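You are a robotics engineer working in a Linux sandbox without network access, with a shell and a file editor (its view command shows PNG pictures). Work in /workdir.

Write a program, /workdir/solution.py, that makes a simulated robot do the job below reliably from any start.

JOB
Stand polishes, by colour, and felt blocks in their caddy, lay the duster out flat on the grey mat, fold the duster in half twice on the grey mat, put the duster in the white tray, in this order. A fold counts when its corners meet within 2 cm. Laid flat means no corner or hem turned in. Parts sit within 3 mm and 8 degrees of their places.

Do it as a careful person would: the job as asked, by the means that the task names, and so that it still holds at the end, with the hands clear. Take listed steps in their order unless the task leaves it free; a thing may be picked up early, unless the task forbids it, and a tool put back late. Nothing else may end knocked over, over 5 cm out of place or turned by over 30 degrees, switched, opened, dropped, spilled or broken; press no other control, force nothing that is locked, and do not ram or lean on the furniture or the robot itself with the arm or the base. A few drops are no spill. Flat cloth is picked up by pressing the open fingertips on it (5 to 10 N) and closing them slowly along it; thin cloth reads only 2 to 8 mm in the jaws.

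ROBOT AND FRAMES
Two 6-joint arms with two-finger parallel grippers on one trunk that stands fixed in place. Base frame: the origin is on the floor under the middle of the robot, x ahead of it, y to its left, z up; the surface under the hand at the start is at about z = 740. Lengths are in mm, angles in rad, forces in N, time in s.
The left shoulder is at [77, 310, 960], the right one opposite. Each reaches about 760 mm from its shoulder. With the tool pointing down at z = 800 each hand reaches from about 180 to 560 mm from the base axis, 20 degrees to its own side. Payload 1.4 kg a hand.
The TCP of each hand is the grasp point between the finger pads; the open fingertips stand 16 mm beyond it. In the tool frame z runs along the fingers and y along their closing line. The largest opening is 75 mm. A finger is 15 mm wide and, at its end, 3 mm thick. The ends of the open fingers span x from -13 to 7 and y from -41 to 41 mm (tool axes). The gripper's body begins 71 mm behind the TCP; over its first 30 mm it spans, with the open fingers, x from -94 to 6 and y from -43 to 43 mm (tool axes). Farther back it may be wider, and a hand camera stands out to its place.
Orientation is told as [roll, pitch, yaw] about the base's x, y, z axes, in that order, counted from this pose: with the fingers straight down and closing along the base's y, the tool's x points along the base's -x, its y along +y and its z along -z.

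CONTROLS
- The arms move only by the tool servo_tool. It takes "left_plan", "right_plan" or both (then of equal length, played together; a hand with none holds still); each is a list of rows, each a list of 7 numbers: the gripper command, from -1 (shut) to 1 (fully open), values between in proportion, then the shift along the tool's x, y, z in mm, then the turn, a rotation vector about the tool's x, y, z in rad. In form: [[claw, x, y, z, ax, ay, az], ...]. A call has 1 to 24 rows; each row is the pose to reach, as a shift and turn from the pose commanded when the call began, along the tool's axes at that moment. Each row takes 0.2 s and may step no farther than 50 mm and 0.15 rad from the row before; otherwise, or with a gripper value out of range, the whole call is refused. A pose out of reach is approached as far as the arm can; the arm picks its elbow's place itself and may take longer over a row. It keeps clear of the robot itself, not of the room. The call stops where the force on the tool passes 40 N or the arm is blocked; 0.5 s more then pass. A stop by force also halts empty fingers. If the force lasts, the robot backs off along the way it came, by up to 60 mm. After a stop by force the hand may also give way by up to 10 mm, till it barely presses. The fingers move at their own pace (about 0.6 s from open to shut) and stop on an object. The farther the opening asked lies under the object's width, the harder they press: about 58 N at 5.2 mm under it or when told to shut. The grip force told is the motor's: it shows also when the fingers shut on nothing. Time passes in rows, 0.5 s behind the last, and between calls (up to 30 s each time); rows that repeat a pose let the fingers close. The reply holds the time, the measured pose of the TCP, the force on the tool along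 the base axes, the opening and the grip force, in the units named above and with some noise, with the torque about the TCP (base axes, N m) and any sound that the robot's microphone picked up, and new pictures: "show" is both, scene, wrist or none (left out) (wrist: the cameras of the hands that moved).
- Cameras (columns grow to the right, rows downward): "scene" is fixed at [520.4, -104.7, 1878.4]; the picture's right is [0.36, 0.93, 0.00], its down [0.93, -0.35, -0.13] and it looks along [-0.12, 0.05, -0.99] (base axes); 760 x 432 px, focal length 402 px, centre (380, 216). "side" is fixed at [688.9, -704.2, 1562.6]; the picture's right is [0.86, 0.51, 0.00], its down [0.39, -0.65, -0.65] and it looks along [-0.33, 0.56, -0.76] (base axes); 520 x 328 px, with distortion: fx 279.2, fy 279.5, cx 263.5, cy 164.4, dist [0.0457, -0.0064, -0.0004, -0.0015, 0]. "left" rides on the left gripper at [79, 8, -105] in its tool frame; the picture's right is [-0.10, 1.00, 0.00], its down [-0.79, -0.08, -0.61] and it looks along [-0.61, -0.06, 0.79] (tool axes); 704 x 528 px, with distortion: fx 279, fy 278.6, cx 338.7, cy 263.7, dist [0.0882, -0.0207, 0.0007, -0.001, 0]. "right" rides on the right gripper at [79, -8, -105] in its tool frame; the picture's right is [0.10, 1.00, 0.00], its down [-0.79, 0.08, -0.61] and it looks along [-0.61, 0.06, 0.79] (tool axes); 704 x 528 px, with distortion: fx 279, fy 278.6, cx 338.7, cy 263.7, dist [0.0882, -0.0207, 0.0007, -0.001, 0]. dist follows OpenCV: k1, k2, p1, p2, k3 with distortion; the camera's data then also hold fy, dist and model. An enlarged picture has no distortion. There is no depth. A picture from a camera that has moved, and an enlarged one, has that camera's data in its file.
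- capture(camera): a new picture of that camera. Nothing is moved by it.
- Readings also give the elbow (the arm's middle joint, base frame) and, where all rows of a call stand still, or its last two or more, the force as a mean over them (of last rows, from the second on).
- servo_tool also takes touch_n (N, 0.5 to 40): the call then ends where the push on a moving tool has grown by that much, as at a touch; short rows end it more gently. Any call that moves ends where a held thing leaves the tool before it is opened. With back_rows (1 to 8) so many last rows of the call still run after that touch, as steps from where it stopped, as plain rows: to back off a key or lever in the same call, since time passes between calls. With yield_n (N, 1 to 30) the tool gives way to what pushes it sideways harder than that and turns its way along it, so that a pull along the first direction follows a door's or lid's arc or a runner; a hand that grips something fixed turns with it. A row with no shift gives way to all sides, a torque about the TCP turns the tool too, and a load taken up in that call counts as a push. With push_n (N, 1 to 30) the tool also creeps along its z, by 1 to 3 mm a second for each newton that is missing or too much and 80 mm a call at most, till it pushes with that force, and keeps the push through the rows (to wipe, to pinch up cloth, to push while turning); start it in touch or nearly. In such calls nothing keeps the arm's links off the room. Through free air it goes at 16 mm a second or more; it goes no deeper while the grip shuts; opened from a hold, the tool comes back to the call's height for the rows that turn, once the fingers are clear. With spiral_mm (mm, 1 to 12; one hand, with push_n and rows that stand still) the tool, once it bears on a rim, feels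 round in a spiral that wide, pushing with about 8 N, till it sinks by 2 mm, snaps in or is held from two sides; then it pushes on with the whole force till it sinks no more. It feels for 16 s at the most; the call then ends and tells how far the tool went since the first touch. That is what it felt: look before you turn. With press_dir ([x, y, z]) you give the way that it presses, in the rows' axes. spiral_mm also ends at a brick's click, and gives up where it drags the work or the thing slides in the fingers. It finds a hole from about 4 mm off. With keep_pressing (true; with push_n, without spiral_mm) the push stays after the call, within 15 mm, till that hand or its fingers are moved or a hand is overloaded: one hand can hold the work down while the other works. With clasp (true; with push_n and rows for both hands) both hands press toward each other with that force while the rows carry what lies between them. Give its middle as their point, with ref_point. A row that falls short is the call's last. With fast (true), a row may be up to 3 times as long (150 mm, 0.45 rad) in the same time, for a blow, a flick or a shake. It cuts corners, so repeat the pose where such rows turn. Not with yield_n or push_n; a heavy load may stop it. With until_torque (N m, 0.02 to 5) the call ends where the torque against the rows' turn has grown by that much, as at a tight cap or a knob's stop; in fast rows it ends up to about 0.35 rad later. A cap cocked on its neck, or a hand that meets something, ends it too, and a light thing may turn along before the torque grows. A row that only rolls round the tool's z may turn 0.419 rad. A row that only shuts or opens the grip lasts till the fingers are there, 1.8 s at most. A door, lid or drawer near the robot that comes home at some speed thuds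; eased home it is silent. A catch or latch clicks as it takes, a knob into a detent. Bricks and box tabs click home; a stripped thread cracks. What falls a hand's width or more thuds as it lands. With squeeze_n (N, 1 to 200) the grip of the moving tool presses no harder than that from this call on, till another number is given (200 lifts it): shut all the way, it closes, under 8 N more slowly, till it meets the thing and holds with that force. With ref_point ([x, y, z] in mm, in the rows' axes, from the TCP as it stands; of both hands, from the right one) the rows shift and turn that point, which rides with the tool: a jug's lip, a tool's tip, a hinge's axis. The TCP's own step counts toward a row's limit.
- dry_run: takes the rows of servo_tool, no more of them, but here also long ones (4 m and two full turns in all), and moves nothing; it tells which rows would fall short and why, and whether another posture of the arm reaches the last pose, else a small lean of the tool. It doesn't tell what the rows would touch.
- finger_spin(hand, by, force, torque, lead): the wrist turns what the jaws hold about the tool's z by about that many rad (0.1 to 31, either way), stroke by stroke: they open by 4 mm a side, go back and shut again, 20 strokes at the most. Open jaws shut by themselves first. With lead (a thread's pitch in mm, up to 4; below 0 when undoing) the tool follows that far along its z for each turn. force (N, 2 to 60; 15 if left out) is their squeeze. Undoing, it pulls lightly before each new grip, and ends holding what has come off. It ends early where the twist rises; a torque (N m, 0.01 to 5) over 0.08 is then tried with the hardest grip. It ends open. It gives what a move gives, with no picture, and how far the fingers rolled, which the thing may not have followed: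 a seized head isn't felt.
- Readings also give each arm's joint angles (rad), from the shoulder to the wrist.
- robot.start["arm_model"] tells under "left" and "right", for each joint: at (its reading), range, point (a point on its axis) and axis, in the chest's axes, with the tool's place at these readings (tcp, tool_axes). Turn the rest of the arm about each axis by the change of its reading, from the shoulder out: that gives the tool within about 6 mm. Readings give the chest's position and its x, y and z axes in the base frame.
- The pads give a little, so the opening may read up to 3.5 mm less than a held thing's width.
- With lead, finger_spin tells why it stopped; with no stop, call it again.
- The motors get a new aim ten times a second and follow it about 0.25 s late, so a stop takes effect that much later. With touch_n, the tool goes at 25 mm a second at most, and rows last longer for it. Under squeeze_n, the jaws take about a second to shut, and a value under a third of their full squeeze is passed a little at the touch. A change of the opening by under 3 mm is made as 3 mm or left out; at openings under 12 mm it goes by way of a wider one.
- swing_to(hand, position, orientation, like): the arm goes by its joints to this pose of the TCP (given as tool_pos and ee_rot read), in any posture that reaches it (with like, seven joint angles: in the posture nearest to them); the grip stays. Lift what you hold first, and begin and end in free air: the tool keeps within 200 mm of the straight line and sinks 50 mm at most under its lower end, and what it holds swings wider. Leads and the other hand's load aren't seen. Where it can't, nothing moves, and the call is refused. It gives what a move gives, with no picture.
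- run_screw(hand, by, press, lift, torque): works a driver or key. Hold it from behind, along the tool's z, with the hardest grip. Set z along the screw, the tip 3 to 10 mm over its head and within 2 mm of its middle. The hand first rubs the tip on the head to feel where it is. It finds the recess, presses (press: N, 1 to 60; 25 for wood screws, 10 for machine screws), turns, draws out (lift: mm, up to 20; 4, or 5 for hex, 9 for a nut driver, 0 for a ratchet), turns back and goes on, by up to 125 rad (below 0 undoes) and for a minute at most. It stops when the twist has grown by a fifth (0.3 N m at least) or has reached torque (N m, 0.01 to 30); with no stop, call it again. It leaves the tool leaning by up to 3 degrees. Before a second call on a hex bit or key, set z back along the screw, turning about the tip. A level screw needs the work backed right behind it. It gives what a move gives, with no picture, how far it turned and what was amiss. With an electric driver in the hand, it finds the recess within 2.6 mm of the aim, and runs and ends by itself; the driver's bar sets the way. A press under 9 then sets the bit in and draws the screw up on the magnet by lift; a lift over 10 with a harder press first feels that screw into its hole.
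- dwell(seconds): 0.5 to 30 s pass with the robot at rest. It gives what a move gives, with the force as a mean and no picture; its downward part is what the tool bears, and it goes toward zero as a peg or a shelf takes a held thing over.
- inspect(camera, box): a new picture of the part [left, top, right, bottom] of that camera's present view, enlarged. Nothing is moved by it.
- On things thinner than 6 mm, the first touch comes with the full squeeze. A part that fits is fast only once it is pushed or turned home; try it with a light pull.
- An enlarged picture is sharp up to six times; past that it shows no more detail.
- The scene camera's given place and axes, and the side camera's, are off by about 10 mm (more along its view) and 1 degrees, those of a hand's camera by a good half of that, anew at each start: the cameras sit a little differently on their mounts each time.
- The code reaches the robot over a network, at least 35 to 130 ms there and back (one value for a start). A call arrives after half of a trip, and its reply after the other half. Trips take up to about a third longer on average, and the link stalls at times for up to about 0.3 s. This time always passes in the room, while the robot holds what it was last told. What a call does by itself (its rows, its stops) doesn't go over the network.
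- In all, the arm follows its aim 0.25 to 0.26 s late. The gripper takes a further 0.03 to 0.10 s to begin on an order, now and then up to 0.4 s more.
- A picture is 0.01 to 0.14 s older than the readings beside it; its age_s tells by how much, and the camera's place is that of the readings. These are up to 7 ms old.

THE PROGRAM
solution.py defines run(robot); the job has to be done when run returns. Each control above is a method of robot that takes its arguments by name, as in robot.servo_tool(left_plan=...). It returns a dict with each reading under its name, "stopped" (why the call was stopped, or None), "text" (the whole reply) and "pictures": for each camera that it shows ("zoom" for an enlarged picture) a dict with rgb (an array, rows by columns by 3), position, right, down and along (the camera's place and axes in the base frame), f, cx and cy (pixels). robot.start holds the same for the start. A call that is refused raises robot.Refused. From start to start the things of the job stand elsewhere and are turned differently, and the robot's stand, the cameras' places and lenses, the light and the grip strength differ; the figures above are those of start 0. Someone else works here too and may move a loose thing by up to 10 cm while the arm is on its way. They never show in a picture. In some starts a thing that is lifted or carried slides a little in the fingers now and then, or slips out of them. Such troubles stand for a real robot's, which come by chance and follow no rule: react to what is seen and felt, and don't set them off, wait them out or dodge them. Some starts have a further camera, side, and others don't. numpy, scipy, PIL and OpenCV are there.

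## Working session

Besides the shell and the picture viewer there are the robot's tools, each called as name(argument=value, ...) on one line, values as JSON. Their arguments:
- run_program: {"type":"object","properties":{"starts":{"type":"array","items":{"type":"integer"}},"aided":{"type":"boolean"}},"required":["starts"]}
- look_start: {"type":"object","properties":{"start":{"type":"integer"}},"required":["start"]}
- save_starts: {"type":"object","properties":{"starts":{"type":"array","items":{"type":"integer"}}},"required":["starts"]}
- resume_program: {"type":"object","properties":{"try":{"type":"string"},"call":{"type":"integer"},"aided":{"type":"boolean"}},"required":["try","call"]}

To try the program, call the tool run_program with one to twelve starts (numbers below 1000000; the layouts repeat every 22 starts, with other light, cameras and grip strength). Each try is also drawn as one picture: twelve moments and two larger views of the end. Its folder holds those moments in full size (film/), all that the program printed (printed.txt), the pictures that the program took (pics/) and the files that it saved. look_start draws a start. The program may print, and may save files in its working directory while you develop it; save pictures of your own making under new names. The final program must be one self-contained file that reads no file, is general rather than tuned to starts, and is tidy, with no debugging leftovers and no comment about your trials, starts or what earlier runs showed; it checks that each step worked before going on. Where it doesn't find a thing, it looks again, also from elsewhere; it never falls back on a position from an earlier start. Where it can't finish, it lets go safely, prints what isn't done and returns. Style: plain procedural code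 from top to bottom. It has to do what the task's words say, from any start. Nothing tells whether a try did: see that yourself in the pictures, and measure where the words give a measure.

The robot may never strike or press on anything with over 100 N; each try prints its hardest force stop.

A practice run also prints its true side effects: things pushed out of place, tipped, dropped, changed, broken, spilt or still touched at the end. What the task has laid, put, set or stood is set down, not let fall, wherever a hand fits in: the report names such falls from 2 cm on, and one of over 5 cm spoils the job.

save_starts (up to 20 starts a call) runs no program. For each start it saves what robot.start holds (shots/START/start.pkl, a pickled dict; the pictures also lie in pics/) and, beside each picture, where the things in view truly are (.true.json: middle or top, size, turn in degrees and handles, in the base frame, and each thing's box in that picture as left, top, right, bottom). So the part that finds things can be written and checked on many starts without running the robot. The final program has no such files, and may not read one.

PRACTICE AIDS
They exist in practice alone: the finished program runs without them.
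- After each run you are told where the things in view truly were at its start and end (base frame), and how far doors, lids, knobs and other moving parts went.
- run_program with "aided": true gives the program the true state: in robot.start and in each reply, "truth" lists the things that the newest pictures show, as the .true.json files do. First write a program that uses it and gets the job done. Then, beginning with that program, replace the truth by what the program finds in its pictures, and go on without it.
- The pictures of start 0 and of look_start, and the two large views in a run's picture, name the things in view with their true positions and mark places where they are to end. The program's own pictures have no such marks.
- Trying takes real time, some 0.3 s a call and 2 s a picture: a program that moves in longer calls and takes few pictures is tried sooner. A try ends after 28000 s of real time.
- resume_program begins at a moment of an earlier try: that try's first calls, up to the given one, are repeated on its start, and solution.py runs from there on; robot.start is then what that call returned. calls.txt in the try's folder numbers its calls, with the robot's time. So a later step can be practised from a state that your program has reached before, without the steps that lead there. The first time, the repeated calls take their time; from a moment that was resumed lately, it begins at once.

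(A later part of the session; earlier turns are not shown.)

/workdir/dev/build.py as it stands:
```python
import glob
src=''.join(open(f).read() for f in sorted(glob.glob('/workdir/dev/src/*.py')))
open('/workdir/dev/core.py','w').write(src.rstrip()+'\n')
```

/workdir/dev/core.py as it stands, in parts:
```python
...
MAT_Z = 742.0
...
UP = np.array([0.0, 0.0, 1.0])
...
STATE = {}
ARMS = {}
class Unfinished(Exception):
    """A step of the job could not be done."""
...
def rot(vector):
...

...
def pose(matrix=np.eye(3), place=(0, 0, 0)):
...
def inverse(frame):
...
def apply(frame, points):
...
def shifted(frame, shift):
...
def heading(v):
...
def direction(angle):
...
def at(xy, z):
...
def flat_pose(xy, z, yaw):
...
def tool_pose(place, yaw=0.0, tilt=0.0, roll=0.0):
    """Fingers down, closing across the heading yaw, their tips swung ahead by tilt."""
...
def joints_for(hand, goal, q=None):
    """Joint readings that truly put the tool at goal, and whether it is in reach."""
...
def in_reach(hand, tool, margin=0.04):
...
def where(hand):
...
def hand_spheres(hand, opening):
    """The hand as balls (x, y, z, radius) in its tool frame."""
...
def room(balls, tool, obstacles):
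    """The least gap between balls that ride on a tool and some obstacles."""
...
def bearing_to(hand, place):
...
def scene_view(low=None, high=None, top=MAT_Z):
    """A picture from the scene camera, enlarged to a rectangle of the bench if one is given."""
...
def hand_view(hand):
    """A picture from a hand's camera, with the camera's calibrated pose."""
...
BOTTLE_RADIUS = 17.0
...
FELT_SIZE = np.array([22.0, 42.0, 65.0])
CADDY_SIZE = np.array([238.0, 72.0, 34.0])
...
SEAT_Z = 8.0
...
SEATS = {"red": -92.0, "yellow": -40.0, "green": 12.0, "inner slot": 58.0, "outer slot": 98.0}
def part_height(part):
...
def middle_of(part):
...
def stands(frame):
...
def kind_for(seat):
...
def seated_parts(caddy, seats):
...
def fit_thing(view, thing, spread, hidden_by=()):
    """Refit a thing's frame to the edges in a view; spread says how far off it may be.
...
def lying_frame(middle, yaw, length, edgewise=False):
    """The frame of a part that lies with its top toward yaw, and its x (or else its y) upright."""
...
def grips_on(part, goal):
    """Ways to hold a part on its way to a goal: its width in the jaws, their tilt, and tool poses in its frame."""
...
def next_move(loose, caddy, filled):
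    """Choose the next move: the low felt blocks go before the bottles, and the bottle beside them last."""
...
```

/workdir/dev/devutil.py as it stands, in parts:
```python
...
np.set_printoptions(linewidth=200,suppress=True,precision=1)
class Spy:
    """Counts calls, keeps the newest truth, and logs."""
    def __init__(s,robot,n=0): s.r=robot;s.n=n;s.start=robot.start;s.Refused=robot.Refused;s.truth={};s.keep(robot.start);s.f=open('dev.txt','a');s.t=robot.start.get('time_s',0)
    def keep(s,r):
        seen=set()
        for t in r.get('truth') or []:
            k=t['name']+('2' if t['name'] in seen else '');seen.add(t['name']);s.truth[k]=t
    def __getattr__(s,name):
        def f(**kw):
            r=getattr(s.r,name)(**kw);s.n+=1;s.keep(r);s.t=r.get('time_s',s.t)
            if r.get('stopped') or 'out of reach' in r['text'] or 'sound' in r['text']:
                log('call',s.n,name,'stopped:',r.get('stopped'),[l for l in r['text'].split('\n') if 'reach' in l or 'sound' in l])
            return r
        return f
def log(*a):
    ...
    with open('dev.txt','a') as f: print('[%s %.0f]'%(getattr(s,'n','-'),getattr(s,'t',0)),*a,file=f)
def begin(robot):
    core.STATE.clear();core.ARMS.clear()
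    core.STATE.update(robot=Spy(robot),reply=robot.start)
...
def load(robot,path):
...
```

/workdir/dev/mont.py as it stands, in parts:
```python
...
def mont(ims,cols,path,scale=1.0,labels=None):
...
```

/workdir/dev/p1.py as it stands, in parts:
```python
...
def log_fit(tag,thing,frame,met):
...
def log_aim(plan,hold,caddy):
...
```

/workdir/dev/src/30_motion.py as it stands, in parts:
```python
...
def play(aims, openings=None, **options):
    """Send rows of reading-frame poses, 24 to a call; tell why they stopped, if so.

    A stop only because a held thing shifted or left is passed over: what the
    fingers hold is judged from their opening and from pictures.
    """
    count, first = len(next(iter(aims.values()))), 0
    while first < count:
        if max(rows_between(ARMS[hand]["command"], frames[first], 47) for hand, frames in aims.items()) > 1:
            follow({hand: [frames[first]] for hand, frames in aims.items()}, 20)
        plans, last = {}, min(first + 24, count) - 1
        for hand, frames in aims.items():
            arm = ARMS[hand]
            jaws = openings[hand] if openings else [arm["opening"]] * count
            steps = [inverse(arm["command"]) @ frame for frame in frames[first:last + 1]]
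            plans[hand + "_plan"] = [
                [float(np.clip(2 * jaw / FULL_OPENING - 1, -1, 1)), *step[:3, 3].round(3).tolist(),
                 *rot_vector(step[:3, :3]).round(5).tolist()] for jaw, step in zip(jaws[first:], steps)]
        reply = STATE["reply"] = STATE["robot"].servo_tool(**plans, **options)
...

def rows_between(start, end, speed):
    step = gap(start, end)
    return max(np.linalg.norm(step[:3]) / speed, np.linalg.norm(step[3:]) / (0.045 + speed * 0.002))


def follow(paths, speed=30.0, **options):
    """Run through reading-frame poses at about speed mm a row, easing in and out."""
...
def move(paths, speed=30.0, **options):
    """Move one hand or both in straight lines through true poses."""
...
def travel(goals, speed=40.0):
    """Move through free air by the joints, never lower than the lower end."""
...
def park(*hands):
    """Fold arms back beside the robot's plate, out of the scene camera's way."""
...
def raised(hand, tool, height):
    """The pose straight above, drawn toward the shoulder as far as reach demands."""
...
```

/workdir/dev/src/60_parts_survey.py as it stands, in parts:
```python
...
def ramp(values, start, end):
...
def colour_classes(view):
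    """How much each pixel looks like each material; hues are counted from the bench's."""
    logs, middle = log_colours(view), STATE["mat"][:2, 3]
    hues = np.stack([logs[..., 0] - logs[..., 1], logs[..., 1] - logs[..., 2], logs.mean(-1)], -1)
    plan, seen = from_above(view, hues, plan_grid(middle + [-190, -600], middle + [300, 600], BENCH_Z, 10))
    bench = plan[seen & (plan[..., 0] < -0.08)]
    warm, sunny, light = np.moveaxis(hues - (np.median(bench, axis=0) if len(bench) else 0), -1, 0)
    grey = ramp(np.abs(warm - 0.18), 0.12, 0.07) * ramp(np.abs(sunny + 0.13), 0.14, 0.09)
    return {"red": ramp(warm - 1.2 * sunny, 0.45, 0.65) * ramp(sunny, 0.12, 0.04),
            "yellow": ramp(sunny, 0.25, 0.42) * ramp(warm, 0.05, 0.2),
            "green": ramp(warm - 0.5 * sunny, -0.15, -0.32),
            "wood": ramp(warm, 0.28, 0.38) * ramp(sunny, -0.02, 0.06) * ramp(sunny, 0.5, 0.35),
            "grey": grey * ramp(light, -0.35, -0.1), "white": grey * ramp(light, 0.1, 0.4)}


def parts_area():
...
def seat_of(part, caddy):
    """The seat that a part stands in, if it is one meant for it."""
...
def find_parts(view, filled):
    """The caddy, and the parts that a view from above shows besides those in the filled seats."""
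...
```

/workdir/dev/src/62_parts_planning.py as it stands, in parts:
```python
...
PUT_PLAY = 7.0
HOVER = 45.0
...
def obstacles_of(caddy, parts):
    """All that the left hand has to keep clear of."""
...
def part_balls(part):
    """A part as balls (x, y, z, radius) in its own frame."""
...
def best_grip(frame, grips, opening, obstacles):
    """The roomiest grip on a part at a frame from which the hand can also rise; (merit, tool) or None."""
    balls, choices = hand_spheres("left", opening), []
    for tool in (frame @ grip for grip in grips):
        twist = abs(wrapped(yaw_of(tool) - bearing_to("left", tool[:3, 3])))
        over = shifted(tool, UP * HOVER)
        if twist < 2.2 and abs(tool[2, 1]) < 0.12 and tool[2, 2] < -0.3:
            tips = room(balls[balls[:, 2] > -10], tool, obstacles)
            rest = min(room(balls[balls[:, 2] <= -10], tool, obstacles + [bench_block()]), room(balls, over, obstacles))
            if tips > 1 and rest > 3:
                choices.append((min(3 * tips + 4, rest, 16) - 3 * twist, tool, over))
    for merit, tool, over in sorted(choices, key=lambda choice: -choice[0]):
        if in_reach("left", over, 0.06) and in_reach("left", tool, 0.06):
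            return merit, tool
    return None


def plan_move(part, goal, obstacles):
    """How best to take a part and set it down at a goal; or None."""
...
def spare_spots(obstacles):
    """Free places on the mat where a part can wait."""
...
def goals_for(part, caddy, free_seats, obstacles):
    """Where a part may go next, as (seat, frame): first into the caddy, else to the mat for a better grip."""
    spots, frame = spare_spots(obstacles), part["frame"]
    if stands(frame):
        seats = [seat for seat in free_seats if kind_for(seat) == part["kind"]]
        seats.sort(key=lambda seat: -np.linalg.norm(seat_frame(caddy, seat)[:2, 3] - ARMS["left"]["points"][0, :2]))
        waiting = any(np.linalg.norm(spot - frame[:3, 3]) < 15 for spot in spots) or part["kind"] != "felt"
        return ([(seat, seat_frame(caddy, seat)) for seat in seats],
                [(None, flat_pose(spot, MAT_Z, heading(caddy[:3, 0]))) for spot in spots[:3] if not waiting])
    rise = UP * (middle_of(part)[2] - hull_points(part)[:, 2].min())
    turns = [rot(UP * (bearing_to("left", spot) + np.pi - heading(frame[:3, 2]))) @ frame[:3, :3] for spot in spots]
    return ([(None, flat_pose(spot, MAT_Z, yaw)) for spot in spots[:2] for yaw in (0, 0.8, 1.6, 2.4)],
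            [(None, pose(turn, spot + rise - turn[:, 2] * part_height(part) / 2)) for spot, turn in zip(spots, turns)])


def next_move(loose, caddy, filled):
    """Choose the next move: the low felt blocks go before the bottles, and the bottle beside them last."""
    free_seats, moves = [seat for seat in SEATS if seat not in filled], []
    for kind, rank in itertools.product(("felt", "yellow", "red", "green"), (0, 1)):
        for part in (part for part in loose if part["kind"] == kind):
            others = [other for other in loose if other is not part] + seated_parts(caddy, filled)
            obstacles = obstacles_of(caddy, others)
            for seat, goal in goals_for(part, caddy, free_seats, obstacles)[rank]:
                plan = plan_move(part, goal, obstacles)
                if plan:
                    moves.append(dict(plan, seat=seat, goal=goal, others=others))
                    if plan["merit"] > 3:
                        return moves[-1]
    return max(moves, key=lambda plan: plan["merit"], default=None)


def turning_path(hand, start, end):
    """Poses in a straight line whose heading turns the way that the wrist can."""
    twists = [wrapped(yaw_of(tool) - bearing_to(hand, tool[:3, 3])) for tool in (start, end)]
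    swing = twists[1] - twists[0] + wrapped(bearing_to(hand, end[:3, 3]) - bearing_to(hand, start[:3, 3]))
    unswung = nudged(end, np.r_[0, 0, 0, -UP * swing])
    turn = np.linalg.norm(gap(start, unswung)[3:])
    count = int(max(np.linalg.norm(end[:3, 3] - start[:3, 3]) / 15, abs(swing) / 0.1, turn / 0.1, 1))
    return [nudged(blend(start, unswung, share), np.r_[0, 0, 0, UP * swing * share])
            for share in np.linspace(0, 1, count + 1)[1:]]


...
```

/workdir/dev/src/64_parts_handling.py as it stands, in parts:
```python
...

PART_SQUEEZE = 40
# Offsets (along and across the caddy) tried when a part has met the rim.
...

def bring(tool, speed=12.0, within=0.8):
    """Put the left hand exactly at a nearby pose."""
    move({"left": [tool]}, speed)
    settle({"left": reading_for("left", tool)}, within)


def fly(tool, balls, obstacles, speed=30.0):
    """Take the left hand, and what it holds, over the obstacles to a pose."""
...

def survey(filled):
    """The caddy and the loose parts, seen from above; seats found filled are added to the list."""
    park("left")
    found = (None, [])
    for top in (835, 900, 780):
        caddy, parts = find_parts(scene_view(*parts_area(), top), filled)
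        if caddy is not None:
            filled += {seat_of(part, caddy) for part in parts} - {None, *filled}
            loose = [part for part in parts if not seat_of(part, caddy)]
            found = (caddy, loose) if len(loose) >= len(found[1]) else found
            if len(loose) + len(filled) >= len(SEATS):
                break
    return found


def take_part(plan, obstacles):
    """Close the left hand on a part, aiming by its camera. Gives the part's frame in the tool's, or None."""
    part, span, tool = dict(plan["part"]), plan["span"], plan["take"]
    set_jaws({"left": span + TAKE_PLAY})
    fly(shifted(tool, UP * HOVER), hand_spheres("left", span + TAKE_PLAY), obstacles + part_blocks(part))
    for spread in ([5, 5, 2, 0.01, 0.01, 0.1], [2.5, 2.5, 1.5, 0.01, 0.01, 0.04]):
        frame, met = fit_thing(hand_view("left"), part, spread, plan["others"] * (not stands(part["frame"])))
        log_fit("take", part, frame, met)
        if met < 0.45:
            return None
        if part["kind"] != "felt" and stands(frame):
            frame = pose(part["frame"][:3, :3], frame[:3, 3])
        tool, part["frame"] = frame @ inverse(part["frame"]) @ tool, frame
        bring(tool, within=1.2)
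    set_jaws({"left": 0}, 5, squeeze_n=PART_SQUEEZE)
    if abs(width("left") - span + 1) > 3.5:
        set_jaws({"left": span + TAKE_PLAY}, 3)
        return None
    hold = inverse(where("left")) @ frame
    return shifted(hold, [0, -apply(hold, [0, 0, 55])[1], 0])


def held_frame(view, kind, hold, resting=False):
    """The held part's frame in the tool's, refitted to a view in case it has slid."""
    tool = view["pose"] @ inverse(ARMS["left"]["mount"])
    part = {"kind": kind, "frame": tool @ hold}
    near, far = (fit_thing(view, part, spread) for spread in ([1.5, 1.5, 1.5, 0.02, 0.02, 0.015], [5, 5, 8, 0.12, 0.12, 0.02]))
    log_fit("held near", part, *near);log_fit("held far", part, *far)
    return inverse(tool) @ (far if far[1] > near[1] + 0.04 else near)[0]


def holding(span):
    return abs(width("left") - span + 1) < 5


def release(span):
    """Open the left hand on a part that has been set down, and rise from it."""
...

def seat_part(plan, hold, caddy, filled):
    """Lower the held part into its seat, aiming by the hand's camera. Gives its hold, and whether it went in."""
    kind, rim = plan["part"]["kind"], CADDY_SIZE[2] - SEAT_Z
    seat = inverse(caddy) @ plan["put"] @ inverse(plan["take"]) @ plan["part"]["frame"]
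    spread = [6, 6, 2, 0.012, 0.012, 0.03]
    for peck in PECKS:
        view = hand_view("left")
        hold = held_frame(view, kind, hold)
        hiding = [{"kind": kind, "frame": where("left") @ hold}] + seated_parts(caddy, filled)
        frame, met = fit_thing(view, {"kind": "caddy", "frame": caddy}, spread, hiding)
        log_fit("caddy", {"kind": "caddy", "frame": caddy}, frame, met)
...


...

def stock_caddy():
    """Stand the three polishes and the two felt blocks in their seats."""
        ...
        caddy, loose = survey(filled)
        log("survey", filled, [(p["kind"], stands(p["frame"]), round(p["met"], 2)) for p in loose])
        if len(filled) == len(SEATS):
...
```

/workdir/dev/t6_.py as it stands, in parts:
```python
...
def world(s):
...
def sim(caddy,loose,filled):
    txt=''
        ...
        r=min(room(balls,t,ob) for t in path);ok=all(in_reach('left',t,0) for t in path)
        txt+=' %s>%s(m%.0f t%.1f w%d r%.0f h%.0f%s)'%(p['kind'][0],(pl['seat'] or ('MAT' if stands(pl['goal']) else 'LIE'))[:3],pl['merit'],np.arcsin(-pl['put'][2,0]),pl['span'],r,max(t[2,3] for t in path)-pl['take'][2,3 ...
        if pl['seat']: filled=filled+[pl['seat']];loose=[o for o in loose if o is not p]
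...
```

```bash
cd /workdir; grep -h "held\|caddy\|AIM" runs/052_start7/dev.txt | sed -n 19,36p | sed 's/  */ /g' | cut -c1-140; grep -h "survey\|take" runs/052_start16/dev.txt | sed 's/  */ /g'| sed -n 1,12p | cut -c1-170; ls runs/052_start7/pics | sed -n 18,45p | tr '\n' ' '
```

```text
[100 149] held near felt met 0.78 [ 0.9 2.2 -1.7 2.7 -0.9 -0. ]
[100 149] held far felt met 0.61 [-0.3 -0.4 1.1 -0.9 0.7 0.2]
[100 149] caddy caddy met 0.88 [ 1. -3.1 2. 0.1 -0.1 -0.1]
[103 152] AIM outer slot true off [ 1.9 1.6 31.8] tilt 1 yaw 0.0 believed [ 0.2 -0.4 31.1] w 41.2
[106 156] held near felt met 0.73 [-0.1 -0.3 0.7 0.5 -0.1 -0. ]
[106 156] held far felt met 0.90 [-0.9 -2.1 -2.7 -4.3 1.5 0.3]
[106 156] caddy caddy met 0.86 [-0.7 2.7 0.3 0. -0.1 0.2]
[112 161] AIM outer slot true off [-1.9 0.3 33.8] tilt 5 yaw 0.0 believed [-0.9 0.5 30.9] w 41.2
[115 165] held near felt met 0.71 [ 1.1 2.9 1.4 3.3 -1.2 -0.3]
[115 165] held far felt met 0.78 [-1.2 -4.2 8. -5.4 1.8 -0.1]
[115 165] caddy caddy met 0.93 [ 0. -1.3 -0.6 -0. 0.1 -0.1]
[122 171] AIM outer slot true off [-1.6 2.5 26.8] tilt 11 yaw 0.0 believed [-1.3 3.5 32. ] w 41.2
[125 174] held near felt met 0.73 [-0.3 -1.5 1.2 -1.2 0.1 -0.1]
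[125 174] held far felt met 0.73 [-0.1 -2.3 1.9 -0.7 -0.7 -0.4]
[125 174] caddy caddy met 0.91 [ 0.2 -0.1 0.1 0.1 -0. 0.1]
[132 180] AIM outer slot true off [-1.2 -1.6 24.8] tilt 12 yaw 0.0 believed [-1.2 -1.3 31.3] w 41.2
[135 183] held near felt met 0.72 [ 0.4 1.3 -1. 0.7 -0.2 -0.1]
[135 183] held far felt met 0.74 [ 0.5 1.8 -1.5 0.3 -0.1 -0.1]
[33 57] survey [] [('red', np.True_, np.float64(0.75)), ('yellow', np.True_, np.float64(0.74)), ('green', np.True_, np.float64(0.77)), ('felt', np.True_, np.float64(0.83)
[39 71] take felt met 0.77 [-3.4 -0.8 0.5 1.1 -0.3 -0.2]
[42 74] take felt met 0.77 [ 0.3 -0. 1.4 0.5 -0.3 0.3]
[66 107] survey ['outer slot'] [('red', np.True_, np.float64(0.76)), ('green', np.True_, np.float64(0.78)), ('felt', np.True_, np.float64(0.77))]
[70 127] take felt met 0.82 [-1.5 -2. -0.3 0.6 -0.5 -0.4]
[73 130] take felt met 0.82 [ 0.6 1.6 0.7 0.4 -0.5 -0.1]
[94 160] survey ['outer slot', 'inner slot'] [('red', np.True_, np.float64(0.76)), ('green', np.True_, np.float64(0.77))]
[99 176] take red met 0.78 [ 0.8 -3.5 -0. -0. 1.2 0.1]
[102 180] take red met 0.77 [-1.3 1. 2.3 0.2 1. 0. ]
[124 208] survey ['outer slot', 'inner slot', 'red'] [('green', np.True_, np.float64(0.78))]
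[130 224] take green met 0.74 [ 2. -4.1 2.1 -0.2 0.9 0. ]
[134 228] take green met 0.79 [-1.3 -0.5 1.4 -0.1 1. 0. ]
013_left.png 017_left.json 017_left.png 020_left.json 020_left.png 024_left.json 024_left.png 028_left.json 028_left.png 032_left.json 032_left.png 035_left.json 035_left.png 040_zoom.json 040_zoom.png 046_left.json 046_left.png 051_left.json 051_left.png 060_left.json 060_left.png 065_left.json 065_left.png 069_left.json 069_left.png 074_left.json 074_left.png 078_left.json 
```

```bash
cd /workdir/dev; ls ../runs/052_start7/pics | grep png | sed -n 20,32p | tr '\n' ' '; ls ../runs/052_start16/pics | grep zoom.png | head -5 | tr '\n' ' '; python3 - <<'E'
from mont import *
import glob
def pic(r,n):
    f=min(glob.glob('/workdir/runs/%s/pics/*_left.png'%r),key=lambda f:abs(int(f.split('/')[-1].split('_')[0])-n));return cv2.imread(f)[:340,140:540]
z=sorted(glob.glob('/workdir/runs/052_start16/pics/*zoom.png'))
mont([pic('052_start7',n) for n in (100,115,125)]+[pic('052_start6',74),pic('052_start18',60)]+[cv2.resize(cv2.imread(z[2])[:,130:640],(400,340))],3,'/workdir/out/a.png',1.0)
E
```

```text
065_left.png 069_left.png 074_left.png 078_left.png 081_left.png 085_left.png 093_left.png 097_left.png 103_zoom.png 109_left.png 112_left.png 120_left.png 123_left.png 003_zoom.png 042_zoom.png 081_zoom.png 082_zoom.png 083_zoom.png 
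```

View /workdir/out/a.png

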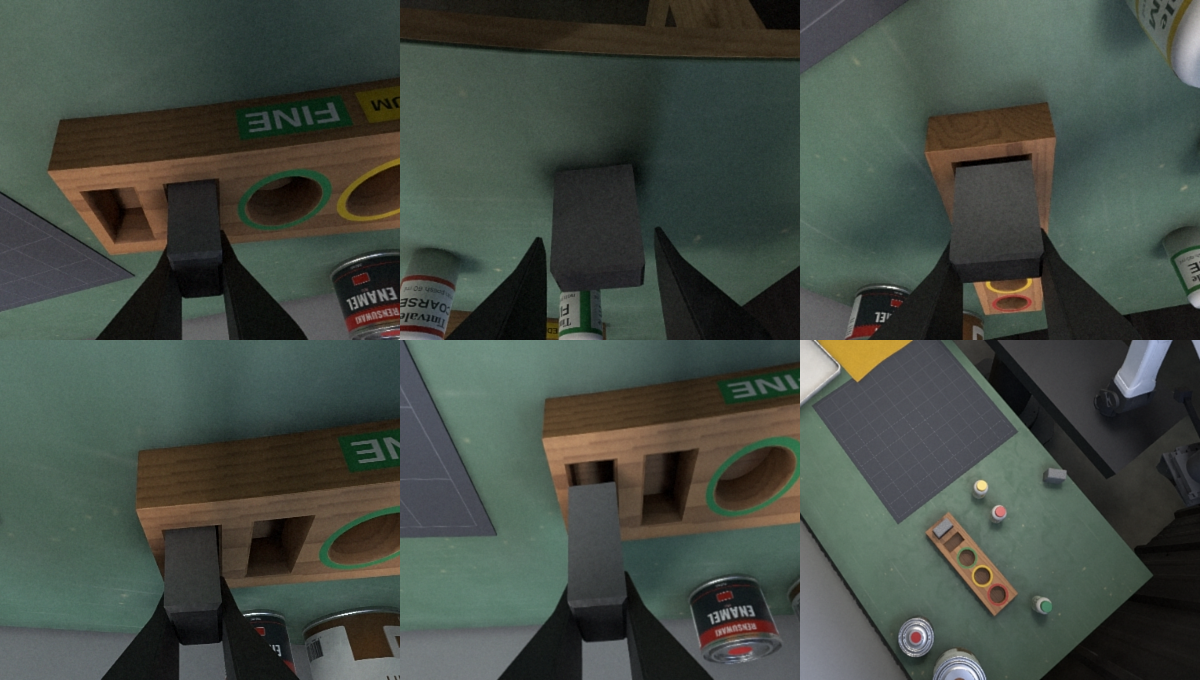

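```bash
cd /workdir; grep -h "reach\|stopped" runs/052_*/dev.txt | cut -c1-220 | sed 's/^\[[0-9 ]*\] call [0-9]* //' | sed 's/[0-9]\+/N/g' | sort | uniq -c | sort -rn | head -5; grep -n "reach" runs/052_start6/dev.txt | head -3 | cut -c1-330; python3 - <<'E'
import cv2,glob,numpy as np
im=cv2.imread('/workdir/runs/052_start16/pics/081_zoom.png')[...,::-1]
x=int(130+(980-800)*510/400);y=int((486-340)*432/340)
print(im[y-8:y+9:4,x-8:x+9:4].reshape(5,-1));print(im[y+60,x+60])
E
```

```text
      2 servo_tool stopped: None ['left hand out of reach, approached as far as the arm can: row N (row N: joint N at its end (N is at the shoulder); short by N.N mm and N.N rad)']
[[108 122 108 110 123 108 124 129 106 125 133 104 116 133 118]
 [100 111  98 206 193 168 248 226 150 246 226 147 184 178 132]
 [120 122 112 160 144 103 249 227 148 248 225 146 238 220 162]
 [ 98 100  91 165 157 144 241 218 143 253 230 154 196 189 173]
 [ 79  88  77 134 135 139 171 173 177 162 162 166 130 136 140]]
[ 96 118 105]
```

```bash
cd /workdir; grep -h "out of reach" runs/052_*/dev.txt | cut -c1-250; grep -l "out of reach" runs/052_*/dev.txt; grep -A12 "P26\.0\|probe 28.4" runs/052_start6/dev.txt | sed 's/  */ /g' | head -12 | cut -c1-150
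```

```text
[216 298] call 216 servo_tool stopped: None ['left hand out of reach, approached as far as the arm can: row 1 (row 1: joint 4 at its end (1 is at the shoulder); short by 25.0 mm and 0.017 rad)']
[217 300] call 217 servo_tool stopped: None ['left hand out of reach, approached as far as the arm can: row 6 (row 6: joint 6 at its end (1 is at the shoulder); short by 20.0 mm and 0.035 rad)']
runs/052_start13/dev.txt
[119 199] probe 28.4 [3.4, 1.8, 2.2]
[121 201] held near felt met 0.91 [-0.1 0.1 -0. -0.1 0.2 -0.1]
[121 201] held far felt met 0.91 [-0.1 0.1 -0. -0.1 0.3 -0.3]
[121 201] caddy caddy met 0.84 [-0.5 -1.9 0. -0.2 -0.3 -0.4]
[127 206] AIM inner slot true off [ -0. -24.7 32.8] tilt 8 yaw -1.0 believed [ 2.1 -25.4 34.6] w 41.0
[128 209] probe 27.8 [-1.2, -0.3, 1.5]
[130 210] held near felt met 0.90 [ 0. -0.1 -0. 0. -0. -0.2]
[130 210] held far felt met 0.90 [-0. -0.1 -0. 0. -0. -0.3]
[130 210] caddy caddy met 0.84 [-0.4 1.3 -0. 0.1 0.2 0.1]
[133 214] AIM inner slot true off [ 0.6 1.3 29.8] tilt 6 yaw 0.0 believed [ 0.5 1.7 31.1] w 41.0
[134 216] probe 26.0 [-5.6, -2.0, 1.6]
[136 218] held near felt met 0.91 [-0.1 0.1 -0. -0. 0.1 -0. ]
```

```bash
cd /workdir; sed -n 120,128p runs/052_start6/calls.txt | cut -c1-260; python3 - <<'E'
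import json,glob
for f in sorted(glob.glob('/workdir/runs/052_start6/pics/*_left.json'))[24:31]:
    j=json.load(open(f));print(f[-14:],j.get('position'),j.get('along'))
E
```

```text
120 200.6 s servo_tool
121 200.7 s capture
122 203.0 s servo_tool
123 203.9 s servo_tool
124 204.7 s servo_tool
125 205.5 s servo_tool
126 206.3 s servo_tool
127 206.4 s capture
128 208.6 s servo_tool
/143_left.json [563.5, 471.5, 850.8] [0.3299, -0.9363, -0.1203]
/147_left.json [565.7, 470.9, 856.3] [0.3233, -0.9392, -0.1157]
/153_left.json [542.4, 459.3, 850.9] [0.3154, -0.9447, -0.0896]
/156_left.json [564.4, 468.2, 856.6] [0.3204, -0.9406, -0.1127]
/160_left.json [564.9, 470.2, 851.0] [0.3262, -0.9377, -0.1204]
/163_left.json [566.3, 470.6, 856.1] [0.326, -0.9384, -0.115]
/170_left.json [539.8, 457.0, 851.5] [0.3093, -0.9467, -0.0894]
```

```bash
cd /workdir/dev; cat > t8_.py <<'E'
from t6_ import *
c,l=world(6);pl=next_move(l,c,[]);l=[o for o in l if o is not pl['part']];pl=next_move(l,c,[pl['seat']])
np.set_printoptions(precision=2)
for d in (-10,-5,0,5,10,15):
  for z in (0,31,42):
    T=shifted(pl['put'],[d*.9,d*.4,z]);print(d,z,*joints_for('left',T))
print(ARMS['left']['range'].T)
E
OMP_NUM_THREADS=1 python3 t8_.py | awk 'NR%3==2||NR>18'
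```

```text
-10 31 [-0.25  1.13  0.75  1.2   1.28  1.75] True
-5 31 [-0.25  1.17  0.67  1.24  1.28  1.75] True
0 31 [-0.25  1.22  0.58  1.29  1.28  1.75] True
5 31 [-0.25  1.29  0.44  1.36  1.28  1.74] True
10 31 [-0.25  1.34  0.34  1.41  1.27  1.74] False
15 31 [-0.26  1.58  0.03  1.54  1.27  1.75] False
[[-2.58 -1.54  0.03 -1.54  0.03 -2.06]
 [ 3.02  2.06  3.05  1.54  3.11  2.06]]
```

```bash
cd /workdir/dev; python3 - <<'E'
p='src/30_motion.py';s=open(p).read()
s=s.replace('''        if max(rows_between(ARMS[hand]["command"], frames[first], 47) for hand, frames in aims.items()) > 1:
            follow({hand: [frames[first]] for hand, frames in aims.items()}, 20)
''','''        if not within_a_row(aims, first):
            follow({hand: [frames[first]] for hand, frames in aims.items()}, 20)
            if not within_a_row(aims, first):
                return "the arm does not get there"
''').replace('''def rows_between(''','''def within_a_row(aims, row):
    return all(rows_between(ARMS[hand]["command"], frames[row], 47) <= 1 for hand, frames in aims.items())


def rows_between(''');open(p,'w').write(s)
p='src/60_parts_survey.py';s=open(p).read()
s=s.replace('ramp(sunny, 0.25, 0.42) * ramp(warm, 0.05, 0.2)','ramp(sunny - 0.4 * warm + 0.1 * ramp(light, 0.3, 0.7), 0.1, 0.22) * ramp(warm, 0.05, 0.2)');open(p,'w').write(s)
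p='src/62_parts_planning.py';s=open(p).read()
s=s.replace('''    for merit, tool, over in sorted(choices, key=lambda choice: -choice[0]):
        if in_reach("left", over, 0.06) and in_reach("left", tool, 0.06):
            return merit, tool
    return None
''','''    for reserve in (12, 0):
        for merit, tool, over in sorted(choices, key=lambda choice: -choice[0]):
            outward = at(reserve * direction(bearing_to("left", tool[:3, 3])), 0)
            if in_reach("left", shifted(over, outward), 0.06) and in_reach("left", tool, 0.06):
                return merit + reserve - 12, tool
    return None
''');open(p,'w').write(s)
p='src/64_parts_handling.py';s=open(p).read()
i=s.index('def survey');j=s.index('def take_part')
s=s[:i]+'''def overviews():
    """Views of the parts' side of the bench: from the scene camera, then from the left hand's."""
    park("left")
    yield scene_view(*parts_area(), 835)
    for aside in (330, 480, 180):
        place = at([290, STATE["mat"][1, 3] + aside], 960)
        travel({"left": raised("left", tool_pose(place, bearing_to("left", place) / 2, -0.2), place[2])})
        yield hand_view("left")


def survey(filled):
    """The caddy and the loose parts; seats found filled are added to the list."""
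    caddy, loose = None, []
    for view in overviews():
        frame, parts = find_parts(view, filled)
        if frame is not None:
            caddy = frame
            filled += {seat_of(part, caddy) for part in parts} - {None, *filled}
            wanted = [kind_for(seat) for seat in SEATS if seat not in filled]
            for part in parts:
                alike = [other for other in loose if other["kind"] == part["kind"]]
                if (not seat_of(part, caddy) and len(alike) < wanted.count(part["kind"])
                        and all(np.linalg.norm(middle_of(part) - middle_of(other)) > 25 for other in loose)):
                    loose.append(part)
            if len(loose) >= len(wanted):
                break
    return caddy, loose


'''+s[j:]
i=s.index('def held_frame');j=s.index('def holding')
s=s[:i]+'''def held_frame(view, kind, hold):
    """The held part's frame in the tool's, refitted to a view in case it has slid."""
    view, part = dict(view, pose=ARMS["left"]["mount"]), {"kind": kind, "frame": hold}
    near, far = (fit_thing(view, part, [slide, 0.7, slide, 0.01, turn, 0.01]) for slide, turn in ((1.5, 0.02), (5, 0.12)))
    log_fit("held near", part, *near);log_fit("held far", part, *far)
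    return (far if far[1] > near[1] + 0.04 else near)[0]


'''+s[j:]
i=s.index('def seat_part');j=s.index('def stock_caddy')
s=s[:i]+'''def entry_path(kind, seat, lean):
    """Frames that lead a part into a seat corner first, sweep that corner to the walls, and right the part."""
    rim, side = CADDY_SIZE[2] - SEAT_Z, np.sign(lean)
    corner = at(side * (FELT_SIZE[:2] / 2 if kind == "felt" else BOTTLE_RADIUS * 0.7), 0)
    return [seat @ pose(rot([-lean[1] * share, lean[0] * share, 0]), corner + at(side * aside, z)) @ pose(place=-corner)
            for aside, z, share in ((-5, rim + 7, 1), (-5, rim - 7, 1), (3, rim - 10, 1), (1, rim - 18, 0.4), (0, -4, 0))]


def entry_paths(plan, seat, hold, obstacles):
    """The tool's ways into a seat, the best first. A bottle's rounded foot is first tried upright."""
    kind, balls, paths = plan["part"]["kind"], hand_spheres("left", plan["span"]), []
    leans = [(size, np.array(signs) * FULL_LEAN * size) for size in (1, 0.6) for signs in itertools.product((1, -1), repeat=2)]
    for size, lean in [(0 if kind == "felt" else 2, np.zeros(2)), *leans]:
        tools = [frame @ inverse(hold) for frame in entry_path(kind, seat, lean)]
        clear = min(room(balls, tool, obstacles) for tool in tools)
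        elbow = min(joints_for("left", tool)[0][2] for tool in tools[:3])
        if clear > -1 and all(in_reach("left", tool, 0.02) for tool in tools[:3]):
            paths.append((10 * size + min(clear, 4) + 10 * min(elbow, 0.9), tools))
    return [tools for _, tools in sorted(paths, key=lambda path: -path[0])]


def seat_part(plan, hold, caddy, filled):
    """Lower the held part into its seat, aiming by the hand's camera. Gives its hold, and whether it went in."""
    kind = plan["part"]["kind"]
    seat = inverse(caddy) @ plan["put"] @ inverse(plan["take"]) @ plan["part"]["frame"]
    seat = flat_pose([SEATS[plan["seat"]], 0], SEAT_Z, heading(seat[:3, 0]))
    for attempt in range(4):
        view = hand_view("left")
        hold = held_frame(view, kind, hold)
        hiding = [{"kind": kind, "frame": where("left") @ hold}] + seated_parts(caddy, filled)
        frame, met = fit_thing(view, {"kind": "caddy", "frame": caddy}, [6, 6, 2, 0.01, 0.01, 0.03], hiding)
        log_fit("caddy", {"kind": "caddy", "frame": caddy}, frame, met)
        caddy = frame
        paths = entry_paths(plan, caddy @ seat, hold, obstacles_of(caddy, plan["others"]))
        if met < 0.5 or not holding(plan["span"]) or not paths:
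            break
        tools = paths[attempt % min(len(paths), 3)]
        bring(tools[0], 8)
        log_aim(plan, hold, caddy)
        move({"left": tools[1:4]}, 3)
        log("probe %.1f" % (where("left")[2, 3] - tools[3][2, 3]), STATE["reply"]["left_force"])
        if where("left")[2, 3] - tools[3][2, 3] < 11:
            move({"left": tools[4:]}, 5)
            log_aim(plan, hold, caddy)
            if where("left")[2, 3] - tools[4][2, 3] < 13:
                return hold, True
        move({"left": [shifted(where("left"), UP * (tools[0][2, 3] + 8 - where("left")[2, 3]))]}, 8)
    return hold, False


def set_aside(kind, hold, goal):
    """Set the held part down at a frame, over which it hangs."""
    tool = goal @ inverse(held_frame(hand_view("left"), kind, hold))
    bring(shifted(tool, UP * 10), within=2)
    move({"left": [shifted(tool, -UP * 5)]}, 4)


def move_part(plan, caddy, filled):
    """Carry out a planned move; a part that goes into its seat is added to the filled ones."""
    part, span, obstacles = plan["part"], plan["span"], obstacles_of(caddy, plan["others"])
    hold = take_part(plan, obstacles)
    if hold is None:
        move({"left": [raised("left", where("left"), plan["take"][2, 3] + HOVER)]}, 15)
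        return
    shape = part_balls(part)
    balls = np.vstack([hand_spheres("left", span), np.c_[apply(hold, shape[:, :3]), shape[:, 3]]])
    move({"left": [shifted(where("left"), UP * 12)]}, 8)
    fly(shifted(plan["put"], UP * 42), balls, obstacles, 25)
    goal = plan["put"] @ inverse(plan["take"]) @ part["frame"]
    if plan["seat"] and holding(span):
        hold, seated = seat_part(plan, hold, caddy, filled)
        filled += [plan["seat"]] * seated
        if not seated and holding(span):
            spins = [pose(rot(UP * yaw)) @ inverse(hold) for yaw in np.arange(0, 6.2, 0.3)]
            rests = [best_grip(pose(place=spot), spins, span + PUT_PLAY, obstacles) for spot in spare_spots(obstacles)]
            goal = next((rest[1] @ hold for rest in rests if rest), part["frame"])
            fly(shifted(goal @ inverse(hold), UP * 30), balls, obstacles, 25)
    if plan["seat"] not in filled and holding(span):
        set_aside(part["kind"], hold, goal)
    release(span)


'''+s[j:]
i=s.index('PART_SQUEEZE');j=s.index('def bring')
s=s[:i]+'''# How far a part leans, across its width and its depth, as it enters its seat.
FULL_LEAN = np.array([0.25, 0.16])


'''+s[j:]
s=s.replace(', squeeze_n=PART_SQUEEZE','')
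s=s.replace('''log("survey", filled, [(p["kind"], stands(p["frame"]), round(p["met"], 2)) for p in loose])''','''log("survey", filled, ["%s%s %.2f" % (p["kind"], "" if stands(p["frame"]) else " LYING", p["met"]) for p in loose])''')
open(p,'w').write(s)
p='devutil.py';s=open(p).read()
s=s.replace("        def f(**kw):\n","        def f(**kw):\n            if s.t>LIMIT[0]: LIMIT[0]=1e9;raise core.Unfinished('dev time limit')\n").replace('class Spy','LIMIT=[1e9]\nclass Spy');open(p,'w').write(s)
E
python3 build.py; sed -i 's/    begin(robot)/    begin(robot);LIMIT[0]=380/' ../solution.py
cat > aims.sh <<'E'
cd /workdir; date; for r in runs/$1*; do echo -n $r; grep -h "AIM\|probe\|seated\|UNFIN\|RESULT" $r/dev.txt | cut -d']' -f2- | sed 's/true off//; s/  */ /g; s/believed/b/; s/ slot//; s/ w .*//; s/\[ /[/g' | awk '/AIM/{if(p==0)printf "\n%s",$0; else printf " => %s %s %s t%s",$3,$4,$5,$7;p=0;next} /probe/{printf " P%s",$2;p=($2<11);next} {printf "\n%s",$0}' | head -${2:-12} | cut -c1-150; echo; done
E
cat > t9_.py <<'E'
from t_ import *
import json,glob
load(None,'/workdir/runs/052_start16/cal.pkl')
f='/workdir/runs/052_start16/pics/081_zoom';j=json.load(open(f+'.json'));v=dict(j,rgb=cv2.imread(f+'.png')[...,::-1],pose=STATE['scene']['pose'])
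c,P=find_parts(v,[]);print([(p['kind'],p['met'],p['frame'][:3,3]) for p in P])
E
export OMP_NUM_THREADS=1; python3 t9_.py; python3 t4_.py 051_start{7,11,16} | cut -c1-170; python3 t6_.py 6 7 13 21 16 18
```

```text
[('red', np.float64(0.7557597651469836), array([418.3, 325.2, 739.9])), ('yellow', np.float64(0.7535093090605075), array([414.5, 253.9, 739.9])), ('green', np.float64(0.7719854464780109), array([468.1, 538.9, 740. ])), ('felt', np.float64(0.7706593303953929), array([541.3, 273.3, 748. ])), ('felt', np.float64(0.757028239398366), array([251.1, 339.1, 740. ]))]
7 caddy [-0.1  1.8  0. ] | r 0.70 e3 | y 0.76 e2 | g 0.76 e4 | f 0.78 e1 -0° | f 0.70 e2 0° 4s
7 caddy [-0.1  2.   0.1] | r* 0.75 e4 | y* 0.73 e4 | f* 0.70 e1 0° | f* 0.63 e1 2° 3s
11 caddy [1.1 3.1 0.4] | r 0.74 e2 | y 0.70 e2 | g 0.67 e3 | f 0.86 e1 0° | f 0.83 e1 -1° 5s
11 caddy [ 0.2  3.3 -0.2] | r* 0.77 e3 | y 0.69 e63 | g* 0.69 e3 | f LY 0.64 e26 -72° | f LY 0.51 e134 -46° 8s
16 caddy [1.1 0.8 0. ] | r 0.72 e2 | y 0.69 e1 | g 0.78 e3 | f 0.83 e2 -0° | f 0.75 e2 1° 4s
16 caddy [ 0.2  0.8 -0.2] | r* 0.87 e2 | y LY 0.77 e1 | f* 0.80 e1 1° | f LY 0.65 e5 0° 7s
6  f>out(m11 t0.5 w22 r13 h48) f>MAT(m10 t0.4 w22 r15 h42) y>yel(m16 t0.4 w34 r13 h48) r>red(m10 t0.5 w34 r13 h48) g>gre(m9 t0.4 w34 r13 h48) STUCK ['felt'] 8s
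7  f>inn(m13 t0.4 w22 r9 h48) f>out(m9 t0.2 w42 r12 h48) y>yel(m15 t0.5 w34 r13 h93) r>red(m6 t0.7 w34 r12 h108) g>gre(m9 t0.4 w34 r13 h48) 5s
13  f>out(m12 t0.8 w42 r13 h63) f>inn(m11 t0.6 w42 r13 h48) y>yel(m14 t0.4 w34 r13 h108) r>red(m13 t0.4 w34 r13 h48) g>gre(m15 t0.4 w34 r13 h123) 3s
21  f>inn(m13 t0.4 w22 r9 h48) f>out(m12 t0.4 w42 r13 h108) y>yel(m15 t0.5 w34 r13 h48) r>red(m5 t0.7 w34 r12 h108) g>gre(m11 t0.5 w34 r13 h48) 3s
16  f>out(m13 t0.4 w22 r13 h108) f>inn(m8 t-0.3 w42 r13 h108) y>yel(m15 t0.4 w34 r12 h78) r>red(m13 t0.4 w34 r12 h108) g>gre(m12 t0.4 w34 r13 h123) 3s
18  f>out(m15 t0.4 w22 r13 h48) f>inn(m3 t0.4 w22 r13 h108) y>yel(m16 t0.4 w34 r13 h48) r>red(m6 t0.8 w34 r13 h48) g>gre(m6 t0.6 w34 r13 h48) 7s
```

```bash
cd /workdir/dev; python3 - <<'E'
p='src/62_parts_planning.py';s=open(p).read()
i=s.index('def next_move');j=s.index('def turning_path')
s=s[:i]+'''def next_move(loose, caddy, filled):
    """Choose the next move: the low felt blocks go before the bottles, and the bottle beside them last."""
    free_seats = [seat for seat in SEATS if seat not in filled]
    for kind in ("felt", "yellow", "red", "green"):
        moves = []
        for rank, part in itertools.product((0, 1), (part for part in loose if part["kind"] == kind)):
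            others = [other for other in loose if other is not part] + seated_parts(caddy, filled)
            obstacles = obstacles_of(caddy, others)
            for seat, goal in goals_for(part, caddy, free_seats, obstacles)[rank]:
                plan = plan_move(part, goal, obstacles)
                if plan and plan["merit"] > 1:
                    return dict(plan, seat=seat, others=others)
                moves += [dict(plan, seat=seat, others=others)] if plan else []
        if moves:
            return max(moves, key=lambda plan: plan["merit"])
    return None


'''+s[j:];open(p,'w').write(s)
E
python3 build.py; sed -i "s/stands(pl\['goal'\])/stands(pl['put']@hold)/" t6_.py; export OMP_NUM_THREADS=1; python3 t6_.py $(seq 0 10) > /tmp/a.txt & python3 t6_.py $(seq 11 21) > /tmp/b.txt; wait; cat /tmp/a.txt /tmp/b.txt | sed 's/ w34//g; s/ r[0-9][0-9] / /g' | grep 'MAT\|STUCK\|UNR\|(m-\|(m[0-3] '
cat > t10_.py <<'E'
from t6_ import *
rng=np.random.default_rng(int(sys.argv[1]))
for k in range(10):
    s=rng.integers(22);c,l=world(s);kind=['red','felt'][k%2];p=[q for q in l if q['kind']==kind][0];e=rng.integers(2)
    yaw=rng.uniform(-3.14,3.14);z=17 if kind=='red' else FELT_SIZE[e]/2
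    p['frame']=lying_frame(at(p['frame'][:2,3],740+z),yaw,part_height(p),e==1)
    filled=[x for x in SEATS if x!=('red' if kind=='red' else 'outer slot')] if kind=='red' else ['inner slot']
    t0=time.time();print(s,kind,e,'%.1f'%yaw,p['frame'][:2,3].round(),sim(c,[p],filled),'%.0fs'%(time.time()-t0),flush=True)
E
python3 t10_.py 1 > /tmp/a.txt & python3 t10_.py 2 > /tmp/b.txt; wait; cat /tmp/a.txt /tmp/b.txt | cut -c1-190
```

```text
2  f>out(m15 t0.4 w22 h78) f>inn(m3 t0.3 w22 h108) y>yel(m13 t0.4 h48) r>red(m13 t0.4 h48) g>gre(m12 t0.4 h123) 4s
4  f>out(m14 t0.4 w22 h108) f>inn(m3 t0.3 w22 h108) y>yel(m16 t0.4 h48) r>red(m13 t0.4 h108) g>gre(m12 t0.4 h48) 3s
6  f>out(m11 t0.5 w22 h48) f>inn(m3 t0.4 w22 h48) y>yel(m16 t0.4 h48) r>red(m10 t0.5 h48) g>gre(m9 t0.4 h48) 5s
11  f>out(m10 t0.6 w42 h48) f>inn(m2 t0.4 w22 h108) y>yel(m16 t0.4 h48) r>red(m13 t0.4 h48) g>gre(m14 t0.4 h123) 4s
18  f>out(m15 t0.4 w22 h48) f>inn(m3 t0.4 w22 h108) y>yel(m16 t0.4 h48) r>red(m6 t0.8 h48) g>gre(m6 t0.6 h48) 8s
10 red 1 2.8 [450. 507.]  r>MAT(m12 t-0.8 w34 r45 h71) r>red(m12 t0.4 w34 r13 h46) 1s
0 felt 0 2.8 [419. 382.]  f>MAT(m5 t-0.8 w42 r50 h64) f>out(m11 t0.5 w42 r13 h91) 2s
5 red 0 -0.5 [357. 581.]  r>LIE(m2 t0.1 w34 r22 h42) r>MAT(m12 t-0.8 w34 r44 h69) r>red(m14 t0.4 w34 r13 h121) 16s
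6 felt 1 -0.6 [345. 434.]  f>MAT(m3 t1.1 w22 r74 h62) f>out(m-6 t0.8 w42 r13 h46) 2s
14 red 1 -3.0 [338. 400.]  STUCK ['red'] 7s
19 felt 1 0.2 [324. 354.]  STUCK ['felt'] 3s
17 red 0 1.8 [382. 470.]  r>MAT(m9 t1.1 w34 r38 h71) r>red(m9 t0.6 w34 r13 h121) 6s
2 felt 0 -0.3 [321. 641.]  f>LIE(m10 t0.1 w42 r69 h42) f>MAT(m3 t-0.8 w42 r44 h62) f>out(m11 t0.4 w42 r13 h46) 6s
21 red 0 -0.6 [426. 446.]  STUCK ['red'] 10s
19 felt 0 -1.5 [353. 394.]  f>MAT(m2 t1.1 w42 r33 h64) f>out(m12 t0.4 w42 r13 h46) 1s
18 red 0 -1.3 [452. 455.]  r>MAT(m11 t-0.8 w34 r70 h71) r>red(m6 t0.8 w34 r13 h121) 4s
9 felt 1 -2.6 [367. 512.]  f>MAT(m3 t-0.8 w22 r9 h62) f>out(m13 t0.4 w42 r13 h46) 1s
7 red 1 1.4 [402. 408.]  r>MAT(m9 t1.1 w34 r42 h71) r>red(m6 t0.7 w34 r13 h121) 3s
21 felt 0 -2.8 [362. 403.]  f>LIE(m16 t0.1 w42 r35 h42) f>MAT(m3 t-0.8 w42 r53 h62) f>out(m12 t0.4 w42 r13 h46) 5s
12 red 0 1.0 [365. 395.]  STUCK ['red'] 11s
6 felt 1 -2.2 [391. 442.]  f>MAT(m2 t-0.8 w22 r77 h62) f>out(m-6 t0.8 w42 r13 h46) 2s
16 red 0 1.1 [393. 297.]  STUCK ['red'] 7s
20 felt 0 0.8 [279. 470.]  f>MAT(m2 t1.1 w42 r22 h64) f>out(m13 t0.4 w42 r13 h91) 2s
20 red 1 1.1 [314. 284.]  r>MAT(m9 t1.1 w34 r33 h71) r>red(m12 t0.4 w34 r13 h46) 1s
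8 felt 0 -2.0 [281. 448.]  f>MAT(m2 t-0.8 w42 r16 h139) f>out(m12 t0.4 w42 r13 h91) 2s
```

```bash
cd /workdir/dev; cat > t11_.py <<'E'
from t6_ import *
for s,kind,e,yaw,xy in ((14,'red',1,-3.0,(338,400)),(12,'red',0,1.0,(365,395)),(19,'felt',1,.2,(324,354))):
    c,l=world(s);p={'kind':kind};z=17 if kind=='red' else FELT_SIZE[e]/2
    p['frame']=lying_frame(at(xy,740+z),yaw,part_height(p),e==1);ob=obstacles_of(c,[])
    G=goals_for(p,c,list(SEATS),ob)[1];print(len(G),G[0][1][:3].round(2).tolist())
    for span,tilt,grips in grips_on(p,G[0][1]):
        a=best_grip(p['frame'],grips,span+16,ob);b=best_grip(G[0][1],grips,span+7,ob);print(span,tilt,a and round(a[0]),b and round(b[0]),end=' | ')
    print()
E
OMP_NUM_THREADS=1 python3 t11_.py
```

```text
6 [[-0.54, 0.0, -0.84, 424.06], [-0.84, -0.0, 0.54, 64.76], [-0.0, 1.0, 0.0, 759.0]]
34.0 -1.2 14 16 | 34.0 1.9 None None | 34.0 -0.9 None 16 | 34.0 2.2 None None | 34.0 -1.5 15 16 | 34.0 1.6 None None | 
6 [[-0.0, -0.44, -0.9, 426.72], [0.0, -0.9, 0.44, 119.46], [-1.0, 0.0, 0.0, 759.0]]
34.0 -1.2 None 16 | 34.0 1.9 14 None | 34.0 -0.9 None 16 | 34.0 2.2 14 None | 34.0 -1.5 None 16 | 34.0 1.6 14 None | 
6 [[-0.44, 0.0, -0.9, 414.16], [-0.9, -0.0, 0.44, 125.65], [-0.0, 1.0, 0.0, 763.0]]
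22.0 -1.2 None 16 | 42.0 -1.2 None None | 22.0 1.9 15 None | 42.0 1.9 None None | 22.0 -0.9 None 16 | 42.0 -0.9 None None | 22.0 2.2 None None | 42.0 2.2 None None | 22.0 -1.5 None 16 | 42.0 -1.5 None None | 22.0 1.6 16 None | 42.0 1.6 None None | 
```

```bash
cd /workdir/dev; python3 - <<'E'
p='src/62_parts_planning.py';s=open(p).read()
i=s.index('    turns = [rot(UP * (bearing_to');j=s.index('def next_move')
s=s[:i]+'''    lying = [(spot, rot(UP * (bearing_to("left", spot) + swing - heading(frame[:3, 2]))) @ frame[:3, :3])
             for spot in spots[:2] for swing in (np.pi, 1.75, -1.75)]
    return ([(None, flat_pose(spot, MAT_Z, yaw)) for spot in spots[:2] for yaw in (0, 0.8, 1.6, 2.4)],
            [(None, pose(turn, spot + rise - turn[:, 2] * part_height(part) / 2)) for spot, turn in lying])


'''+s[j:];open(p,'w').write(s)
E
python3 build.py; export OMP_NUM_THREADS=1; python3 t10_.py 1 > /tmp/a.txt & python3 t10_.py 2 > /tmp/b.txt; wait; cat /tmp/a.txt /tmp/b.txt | grep 'LIE\|STUCK' | cut -c1-190
```

```text
5 red 0 -0.5 [357. 581.]  r>LIE(m2 t0.1 w34 r22 h42) r>MAT(m12 t-0.8 w34 r44 h69) r>red(m14 t0.4 w34 r13 h121) 16s
14 red 1 -3.0 [338. 400.]  STUCK ['red'] 9s
19 felt 1 0.2 [324. 354.]  f>LIE(m11 t0.3 w22 r47 h42) f>MAT(m3 t-0.8 w22 r73 h60) f>out(m12 t0.4 w42 r13 h46) 4s
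2 felt 0 -0.3 [321. 641.]  f>LIE(m10 t0.1 w42 r69 h42) f>MAT(m3 t-0.8 w42 r44 h62) f>out(m11 t0.4 w42 r13 h46) 7s
21 red 0 -0.6 [426. 446.]  r>LIE(m11 t0.3 w34 r48 h42) r>MAT(m12 t-0.8 w34 r104 h69) r>red(m5 t0.7 w34 r13 h121) 14s
21 felt 0 -2.8 [362. 403.]  f>LIE(m16 t0.1 w42 r35 h42) f>MAT(m3 t-0.8 w42 r53 h62) f>out(m12 t0.4 w42 r13 h46) 4s
12 red 0 1.0 [365. 395.]  r>LIE(m11 t0.3 w34 r67 h42) r>MAT(m12 t-0.8 w34 r113 h69) r>red(m12 t0.4 w34 r13 h106) 13s
16 red 0 1.1 [393. 297.]  r>LIE(m11 t0.3 w34 r49 h42) r>MAT(m12 t-0.8 w34 r72 h69) r>red(m13 t0.4 w34 r13 h121) 10s
```

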